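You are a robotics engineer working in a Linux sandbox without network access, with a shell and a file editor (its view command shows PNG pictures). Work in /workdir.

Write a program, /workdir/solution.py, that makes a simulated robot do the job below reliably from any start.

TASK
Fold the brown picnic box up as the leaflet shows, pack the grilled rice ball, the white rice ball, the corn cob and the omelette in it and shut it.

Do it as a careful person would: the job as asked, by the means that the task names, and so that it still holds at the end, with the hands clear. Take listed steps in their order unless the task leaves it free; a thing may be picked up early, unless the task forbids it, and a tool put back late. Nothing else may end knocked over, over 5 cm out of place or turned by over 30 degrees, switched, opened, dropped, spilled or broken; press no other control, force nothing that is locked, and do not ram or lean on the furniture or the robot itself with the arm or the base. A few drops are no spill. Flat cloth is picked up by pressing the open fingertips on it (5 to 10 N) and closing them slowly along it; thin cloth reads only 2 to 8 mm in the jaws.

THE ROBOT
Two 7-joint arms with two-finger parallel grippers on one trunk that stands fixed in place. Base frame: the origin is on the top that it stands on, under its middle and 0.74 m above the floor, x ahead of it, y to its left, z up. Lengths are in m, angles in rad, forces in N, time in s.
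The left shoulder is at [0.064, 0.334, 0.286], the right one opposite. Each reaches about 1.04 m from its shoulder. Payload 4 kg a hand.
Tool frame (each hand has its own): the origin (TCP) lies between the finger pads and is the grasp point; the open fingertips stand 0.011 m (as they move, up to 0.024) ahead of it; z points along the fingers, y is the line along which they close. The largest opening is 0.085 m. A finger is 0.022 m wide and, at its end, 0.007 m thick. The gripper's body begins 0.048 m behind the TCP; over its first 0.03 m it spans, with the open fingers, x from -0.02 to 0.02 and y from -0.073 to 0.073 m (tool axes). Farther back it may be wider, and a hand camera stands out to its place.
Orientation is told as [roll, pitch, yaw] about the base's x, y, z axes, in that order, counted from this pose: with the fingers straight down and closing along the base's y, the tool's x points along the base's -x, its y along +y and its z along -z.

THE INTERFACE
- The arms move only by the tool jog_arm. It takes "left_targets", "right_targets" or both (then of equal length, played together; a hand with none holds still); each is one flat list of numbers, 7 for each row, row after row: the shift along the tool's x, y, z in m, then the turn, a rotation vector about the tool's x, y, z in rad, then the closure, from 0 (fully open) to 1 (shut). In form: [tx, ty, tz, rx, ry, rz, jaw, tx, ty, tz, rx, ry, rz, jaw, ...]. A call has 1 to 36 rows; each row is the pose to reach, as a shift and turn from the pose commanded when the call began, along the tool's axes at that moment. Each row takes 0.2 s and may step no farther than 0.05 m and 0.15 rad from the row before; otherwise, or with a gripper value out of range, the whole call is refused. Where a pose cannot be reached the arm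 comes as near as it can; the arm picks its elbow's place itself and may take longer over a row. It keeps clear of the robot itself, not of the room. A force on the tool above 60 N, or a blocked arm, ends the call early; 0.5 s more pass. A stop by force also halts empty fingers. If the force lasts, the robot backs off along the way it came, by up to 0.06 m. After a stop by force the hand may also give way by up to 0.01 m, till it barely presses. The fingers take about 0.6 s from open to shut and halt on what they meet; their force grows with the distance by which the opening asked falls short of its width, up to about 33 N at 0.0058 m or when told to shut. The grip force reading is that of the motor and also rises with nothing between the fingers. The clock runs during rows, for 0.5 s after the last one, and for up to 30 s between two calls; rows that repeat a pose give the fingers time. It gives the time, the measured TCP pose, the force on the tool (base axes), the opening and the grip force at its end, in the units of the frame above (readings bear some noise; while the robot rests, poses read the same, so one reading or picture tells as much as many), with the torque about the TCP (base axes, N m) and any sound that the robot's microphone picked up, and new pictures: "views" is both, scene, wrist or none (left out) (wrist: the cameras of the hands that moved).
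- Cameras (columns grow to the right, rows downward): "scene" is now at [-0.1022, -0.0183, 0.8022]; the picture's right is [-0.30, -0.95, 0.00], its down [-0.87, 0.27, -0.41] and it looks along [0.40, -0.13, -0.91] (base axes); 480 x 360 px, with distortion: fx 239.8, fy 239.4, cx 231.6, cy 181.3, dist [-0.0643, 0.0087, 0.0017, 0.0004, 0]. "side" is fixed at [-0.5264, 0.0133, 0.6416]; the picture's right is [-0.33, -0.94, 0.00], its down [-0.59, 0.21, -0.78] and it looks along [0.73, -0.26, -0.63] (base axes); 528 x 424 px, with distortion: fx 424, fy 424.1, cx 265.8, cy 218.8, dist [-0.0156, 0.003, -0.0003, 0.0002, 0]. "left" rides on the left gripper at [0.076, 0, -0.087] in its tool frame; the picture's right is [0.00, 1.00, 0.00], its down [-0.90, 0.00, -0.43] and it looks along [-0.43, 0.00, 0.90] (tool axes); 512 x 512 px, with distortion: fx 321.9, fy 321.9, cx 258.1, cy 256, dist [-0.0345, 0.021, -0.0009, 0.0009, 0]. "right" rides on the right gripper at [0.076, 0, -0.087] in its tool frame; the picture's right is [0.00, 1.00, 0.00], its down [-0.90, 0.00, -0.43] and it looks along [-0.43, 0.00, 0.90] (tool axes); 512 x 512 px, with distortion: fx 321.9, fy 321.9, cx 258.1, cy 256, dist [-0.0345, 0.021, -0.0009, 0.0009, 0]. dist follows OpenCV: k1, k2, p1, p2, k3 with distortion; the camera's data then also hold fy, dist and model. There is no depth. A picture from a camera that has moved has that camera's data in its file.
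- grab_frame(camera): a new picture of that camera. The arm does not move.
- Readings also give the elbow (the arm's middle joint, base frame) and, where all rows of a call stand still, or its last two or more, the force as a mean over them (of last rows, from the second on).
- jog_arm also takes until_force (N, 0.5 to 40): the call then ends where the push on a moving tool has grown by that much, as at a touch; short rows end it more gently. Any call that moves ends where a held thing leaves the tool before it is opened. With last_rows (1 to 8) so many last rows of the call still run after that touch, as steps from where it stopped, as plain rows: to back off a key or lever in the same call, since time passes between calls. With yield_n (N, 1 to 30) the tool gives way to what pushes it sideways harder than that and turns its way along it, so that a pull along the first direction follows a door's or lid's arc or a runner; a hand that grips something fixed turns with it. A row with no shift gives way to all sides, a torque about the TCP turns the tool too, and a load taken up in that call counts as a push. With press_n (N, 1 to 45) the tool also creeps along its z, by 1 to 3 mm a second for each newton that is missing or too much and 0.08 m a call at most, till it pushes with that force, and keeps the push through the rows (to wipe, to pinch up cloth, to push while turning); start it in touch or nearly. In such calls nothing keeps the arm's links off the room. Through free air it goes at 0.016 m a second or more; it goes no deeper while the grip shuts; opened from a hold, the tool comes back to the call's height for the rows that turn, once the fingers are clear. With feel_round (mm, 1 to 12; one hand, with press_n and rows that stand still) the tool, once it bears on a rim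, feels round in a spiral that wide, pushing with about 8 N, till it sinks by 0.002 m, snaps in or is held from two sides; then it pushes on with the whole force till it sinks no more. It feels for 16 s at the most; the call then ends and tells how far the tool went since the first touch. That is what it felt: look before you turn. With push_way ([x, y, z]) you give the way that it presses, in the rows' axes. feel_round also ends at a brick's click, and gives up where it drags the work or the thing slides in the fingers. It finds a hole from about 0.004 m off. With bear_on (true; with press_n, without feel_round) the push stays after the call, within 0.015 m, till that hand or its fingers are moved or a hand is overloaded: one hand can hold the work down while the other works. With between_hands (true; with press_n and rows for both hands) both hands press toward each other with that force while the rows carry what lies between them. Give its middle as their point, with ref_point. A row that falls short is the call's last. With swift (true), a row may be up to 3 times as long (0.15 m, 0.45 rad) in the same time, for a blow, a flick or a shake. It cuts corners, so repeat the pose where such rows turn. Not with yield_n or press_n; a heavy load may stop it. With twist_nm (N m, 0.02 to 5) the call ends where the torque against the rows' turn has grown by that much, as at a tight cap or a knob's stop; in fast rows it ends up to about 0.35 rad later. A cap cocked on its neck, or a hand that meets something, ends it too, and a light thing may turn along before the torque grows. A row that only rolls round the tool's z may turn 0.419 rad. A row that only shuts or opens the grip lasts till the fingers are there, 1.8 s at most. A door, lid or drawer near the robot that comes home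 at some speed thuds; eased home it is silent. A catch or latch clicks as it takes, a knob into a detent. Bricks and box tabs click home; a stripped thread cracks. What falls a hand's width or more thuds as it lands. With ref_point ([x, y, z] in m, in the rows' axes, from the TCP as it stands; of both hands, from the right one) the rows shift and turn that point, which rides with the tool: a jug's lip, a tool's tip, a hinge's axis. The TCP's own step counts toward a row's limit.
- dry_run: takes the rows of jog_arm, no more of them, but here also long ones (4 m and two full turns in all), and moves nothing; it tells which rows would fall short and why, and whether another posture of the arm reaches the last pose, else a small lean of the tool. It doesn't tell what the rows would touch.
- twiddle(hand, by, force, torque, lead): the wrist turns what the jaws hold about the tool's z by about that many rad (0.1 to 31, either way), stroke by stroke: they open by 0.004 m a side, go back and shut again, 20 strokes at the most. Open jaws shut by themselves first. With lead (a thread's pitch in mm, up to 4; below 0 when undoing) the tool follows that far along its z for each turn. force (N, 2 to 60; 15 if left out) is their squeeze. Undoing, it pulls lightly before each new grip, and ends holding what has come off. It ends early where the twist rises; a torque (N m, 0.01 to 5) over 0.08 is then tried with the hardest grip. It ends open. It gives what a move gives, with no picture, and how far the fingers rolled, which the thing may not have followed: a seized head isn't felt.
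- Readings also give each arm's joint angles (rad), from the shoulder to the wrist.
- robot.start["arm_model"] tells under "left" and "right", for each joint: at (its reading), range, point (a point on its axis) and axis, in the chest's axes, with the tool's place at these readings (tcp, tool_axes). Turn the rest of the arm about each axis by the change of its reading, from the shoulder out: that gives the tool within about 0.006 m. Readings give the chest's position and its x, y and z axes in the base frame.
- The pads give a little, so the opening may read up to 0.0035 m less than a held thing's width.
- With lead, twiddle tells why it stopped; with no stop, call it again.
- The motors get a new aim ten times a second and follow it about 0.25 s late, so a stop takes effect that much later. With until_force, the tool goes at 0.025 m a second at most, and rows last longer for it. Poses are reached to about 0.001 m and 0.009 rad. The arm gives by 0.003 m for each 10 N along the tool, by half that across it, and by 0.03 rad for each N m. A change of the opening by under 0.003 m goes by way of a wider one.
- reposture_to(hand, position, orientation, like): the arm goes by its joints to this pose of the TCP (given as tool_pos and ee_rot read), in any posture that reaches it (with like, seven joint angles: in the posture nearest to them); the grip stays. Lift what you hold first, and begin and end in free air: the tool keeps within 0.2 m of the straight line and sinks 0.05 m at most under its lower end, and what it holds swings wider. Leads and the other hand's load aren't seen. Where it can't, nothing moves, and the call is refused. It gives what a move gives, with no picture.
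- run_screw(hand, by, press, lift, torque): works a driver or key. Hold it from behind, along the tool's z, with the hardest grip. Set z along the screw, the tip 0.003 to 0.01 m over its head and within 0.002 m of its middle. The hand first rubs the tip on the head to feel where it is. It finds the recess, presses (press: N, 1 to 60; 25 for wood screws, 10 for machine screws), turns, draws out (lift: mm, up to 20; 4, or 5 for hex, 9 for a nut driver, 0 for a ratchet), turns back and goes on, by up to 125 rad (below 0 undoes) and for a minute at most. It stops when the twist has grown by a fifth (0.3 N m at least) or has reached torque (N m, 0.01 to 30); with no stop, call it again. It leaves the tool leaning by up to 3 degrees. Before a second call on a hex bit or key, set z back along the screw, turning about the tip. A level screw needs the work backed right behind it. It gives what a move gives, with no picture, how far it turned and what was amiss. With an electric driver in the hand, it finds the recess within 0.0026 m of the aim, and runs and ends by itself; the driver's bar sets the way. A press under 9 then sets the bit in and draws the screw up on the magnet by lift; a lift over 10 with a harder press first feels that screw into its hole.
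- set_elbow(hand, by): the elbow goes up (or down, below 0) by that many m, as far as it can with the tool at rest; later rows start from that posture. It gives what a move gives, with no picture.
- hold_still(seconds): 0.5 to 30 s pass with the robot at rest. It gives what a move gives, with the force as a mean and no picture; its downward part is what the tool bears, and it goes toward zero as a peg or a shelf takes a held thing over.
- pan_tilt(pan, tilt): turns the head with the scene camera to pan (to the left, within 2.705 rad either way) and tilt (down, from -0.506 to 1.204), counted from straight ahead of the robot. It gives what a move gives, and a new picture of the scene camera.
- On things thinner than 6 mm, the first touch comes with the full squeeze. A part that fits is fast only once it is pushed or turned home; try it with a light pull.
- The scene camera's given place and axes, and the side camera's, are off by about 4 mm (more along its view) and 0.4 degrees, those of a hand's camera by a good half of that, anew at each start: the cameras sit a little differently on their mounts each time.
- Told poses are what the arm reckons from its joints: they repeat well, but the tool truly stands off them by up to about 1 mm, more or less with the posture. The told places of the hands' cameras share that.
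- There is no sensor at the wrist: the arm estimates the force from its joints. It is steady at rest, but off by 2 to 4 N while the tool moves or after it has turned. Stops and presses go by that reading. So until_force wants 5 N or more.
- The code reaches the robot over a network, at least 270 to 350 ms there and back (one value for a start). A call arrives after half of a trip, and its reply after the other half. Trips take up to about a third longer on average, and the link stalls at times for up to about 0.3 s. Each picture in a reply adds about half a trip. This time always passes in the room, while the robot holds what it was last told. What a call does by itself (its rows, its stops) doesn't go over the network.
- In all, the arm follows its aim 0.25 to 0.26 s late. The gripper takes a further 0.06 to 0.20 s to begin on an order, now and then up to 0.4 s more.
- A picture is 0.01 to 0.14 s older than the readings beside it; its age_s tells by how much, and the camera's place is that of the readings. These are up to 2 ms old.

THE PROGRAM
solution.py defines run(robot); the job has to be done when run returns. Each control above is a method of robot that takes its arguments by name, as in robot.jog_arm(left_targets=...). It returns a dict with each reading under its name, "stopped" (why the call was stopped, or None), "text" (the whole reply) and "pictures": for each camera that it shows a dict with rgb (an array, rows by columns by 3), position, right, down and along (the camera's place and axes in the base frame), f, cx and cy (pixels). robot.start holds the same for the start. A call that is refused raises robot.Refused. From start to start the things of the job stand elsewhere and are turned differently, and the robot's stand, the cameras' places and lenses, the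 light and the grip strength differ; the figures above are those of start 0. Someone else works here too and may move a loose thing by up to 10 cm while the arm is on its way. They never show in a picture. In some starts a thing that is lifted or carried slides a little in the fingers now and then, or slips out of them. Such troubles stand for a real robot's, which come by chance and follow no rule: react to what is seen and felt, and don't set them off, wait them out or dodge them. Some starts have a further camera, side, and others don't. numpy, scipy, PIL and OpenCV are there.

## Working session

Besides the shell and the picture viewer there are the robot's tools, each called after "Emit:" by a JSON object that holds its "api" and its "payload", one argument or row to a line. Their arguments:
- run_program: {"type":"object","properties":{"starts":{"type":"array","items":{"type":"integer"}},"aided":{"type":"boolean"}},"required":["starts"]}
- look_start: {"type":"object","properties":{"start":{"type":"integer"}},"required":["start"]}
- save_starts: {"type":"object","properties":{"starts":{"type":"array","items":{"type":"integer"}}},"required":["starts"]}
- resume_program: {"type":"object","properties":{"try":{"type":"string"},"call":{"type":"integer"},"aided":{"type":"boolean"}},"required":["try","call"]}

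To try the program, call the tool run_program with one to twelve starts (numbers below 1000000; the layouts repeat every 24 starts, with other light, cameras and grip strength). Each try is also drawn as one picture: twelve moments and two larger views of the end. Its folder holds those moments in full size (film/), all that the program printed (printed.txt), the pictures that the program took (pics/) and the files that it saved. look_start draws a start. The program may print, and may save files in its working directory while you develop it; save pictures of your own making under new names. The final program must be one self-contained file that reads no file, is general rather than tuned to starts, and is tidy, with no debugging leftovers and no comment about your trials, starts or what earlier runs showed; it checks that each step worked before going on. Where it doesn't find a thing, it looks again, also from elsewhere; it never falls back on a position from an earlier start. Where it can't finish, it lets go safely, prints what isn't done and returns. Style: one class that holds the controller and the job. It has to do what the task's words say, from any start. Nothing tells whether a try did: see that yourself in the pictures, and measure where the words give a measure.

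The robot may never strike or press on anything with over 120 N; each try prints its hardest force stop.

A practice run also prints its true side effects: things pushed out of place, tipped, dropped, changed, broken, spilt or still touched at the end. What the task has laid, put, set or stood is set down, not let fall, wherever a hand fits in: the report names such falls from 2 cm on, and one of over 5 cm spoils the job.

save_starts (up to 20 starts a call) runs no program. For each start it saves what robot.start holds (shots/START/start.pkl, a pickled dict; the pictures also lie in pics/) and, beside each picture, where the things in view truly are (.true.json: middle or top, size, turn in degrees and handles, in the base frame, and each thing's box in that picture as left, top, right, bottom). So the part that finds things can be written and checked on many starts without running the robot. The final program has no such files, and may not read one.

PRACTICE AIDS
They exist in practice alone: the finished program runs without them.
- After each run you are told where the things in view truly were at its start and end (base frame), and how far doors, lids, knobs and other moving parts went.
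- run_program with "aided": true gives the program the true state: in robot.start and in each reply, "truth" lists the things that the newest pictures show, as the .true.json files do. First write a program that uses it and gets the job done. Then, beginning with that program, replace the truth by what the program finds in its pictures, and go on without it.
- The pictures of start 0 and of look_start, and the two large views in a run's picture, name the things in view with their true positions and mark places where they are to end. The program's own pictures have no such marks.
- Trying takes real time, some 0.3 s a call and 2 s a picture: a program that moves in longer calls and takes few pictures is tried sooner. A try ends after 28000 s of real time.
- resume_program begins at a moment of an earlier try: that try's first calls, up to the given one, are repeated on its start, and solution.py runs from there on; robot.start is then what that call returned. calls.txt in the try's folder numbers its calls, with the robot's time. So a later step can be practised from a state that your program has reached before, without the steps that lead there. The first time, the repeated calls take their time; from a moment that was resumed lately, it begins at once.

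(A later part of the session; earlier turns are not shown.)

View /workdir/incidents.png

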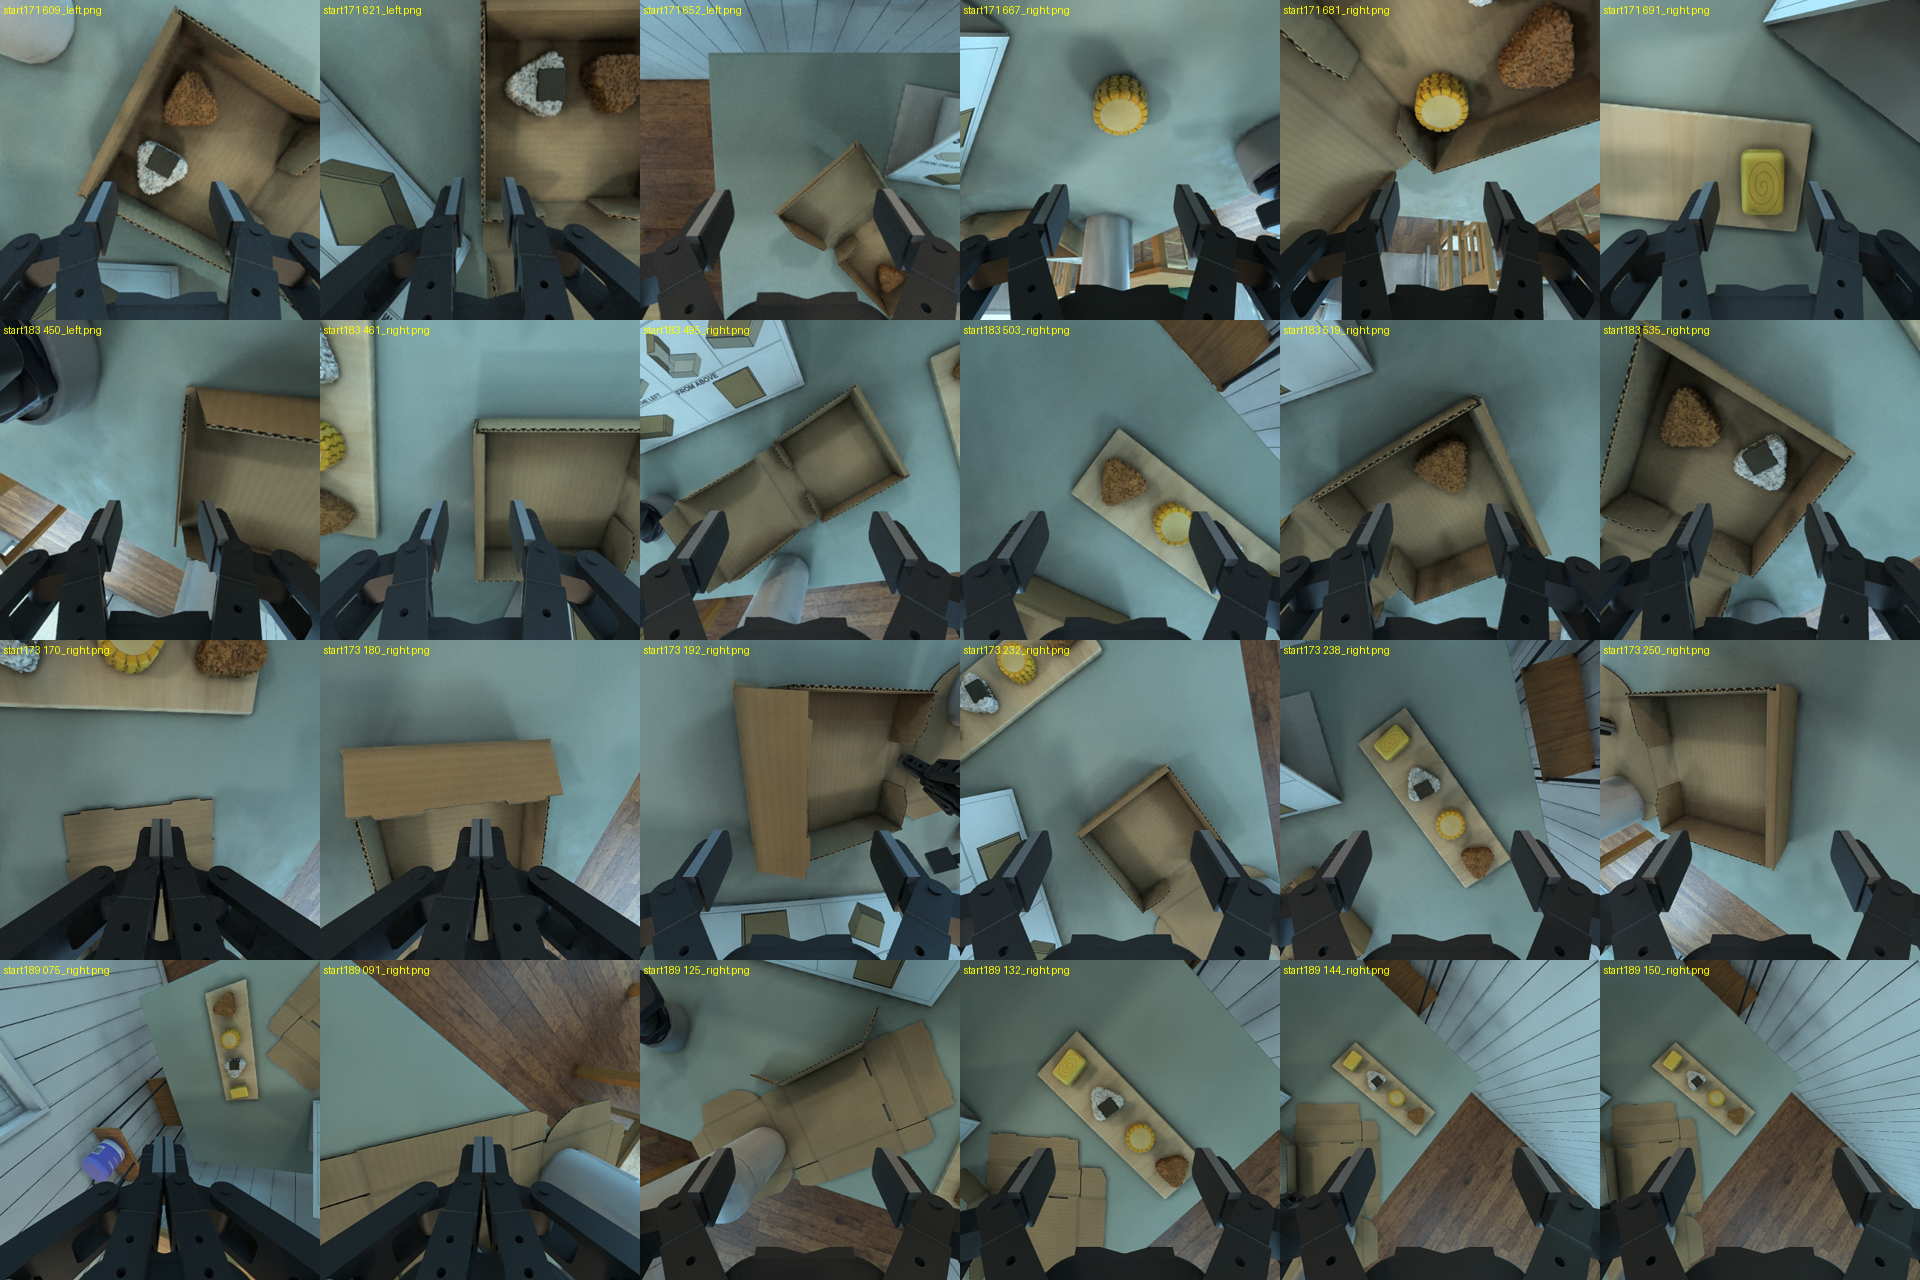

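```bash
cd /workdir && cmp solution.py runs/072_start189/solution.py && echo "identical to tested file" && python3 lint.py && python3 -c "import solution; print(solution.run)"; grep -n -E "open\(|pickle|truth|np\.load|imread|imwrite|TODO" solution.py; grep -n "print(" solution.py; grep -n "^class " solution.py
```

```text
identical to tested file
undefined set()
no attr set()
2196 lines
<function run at 0x7f6189ab68e0>
2187:                    print(f"Stopped: {trouble}. Not done: {', '.join(self.pending)}.")
2189:                print(f"Trying again: {trouble}.")
161:class Trouble(Exception):
165:class Amiss(Trouble):
169:class NoWay(Amiss):
1035:class PicnicPacker:
```

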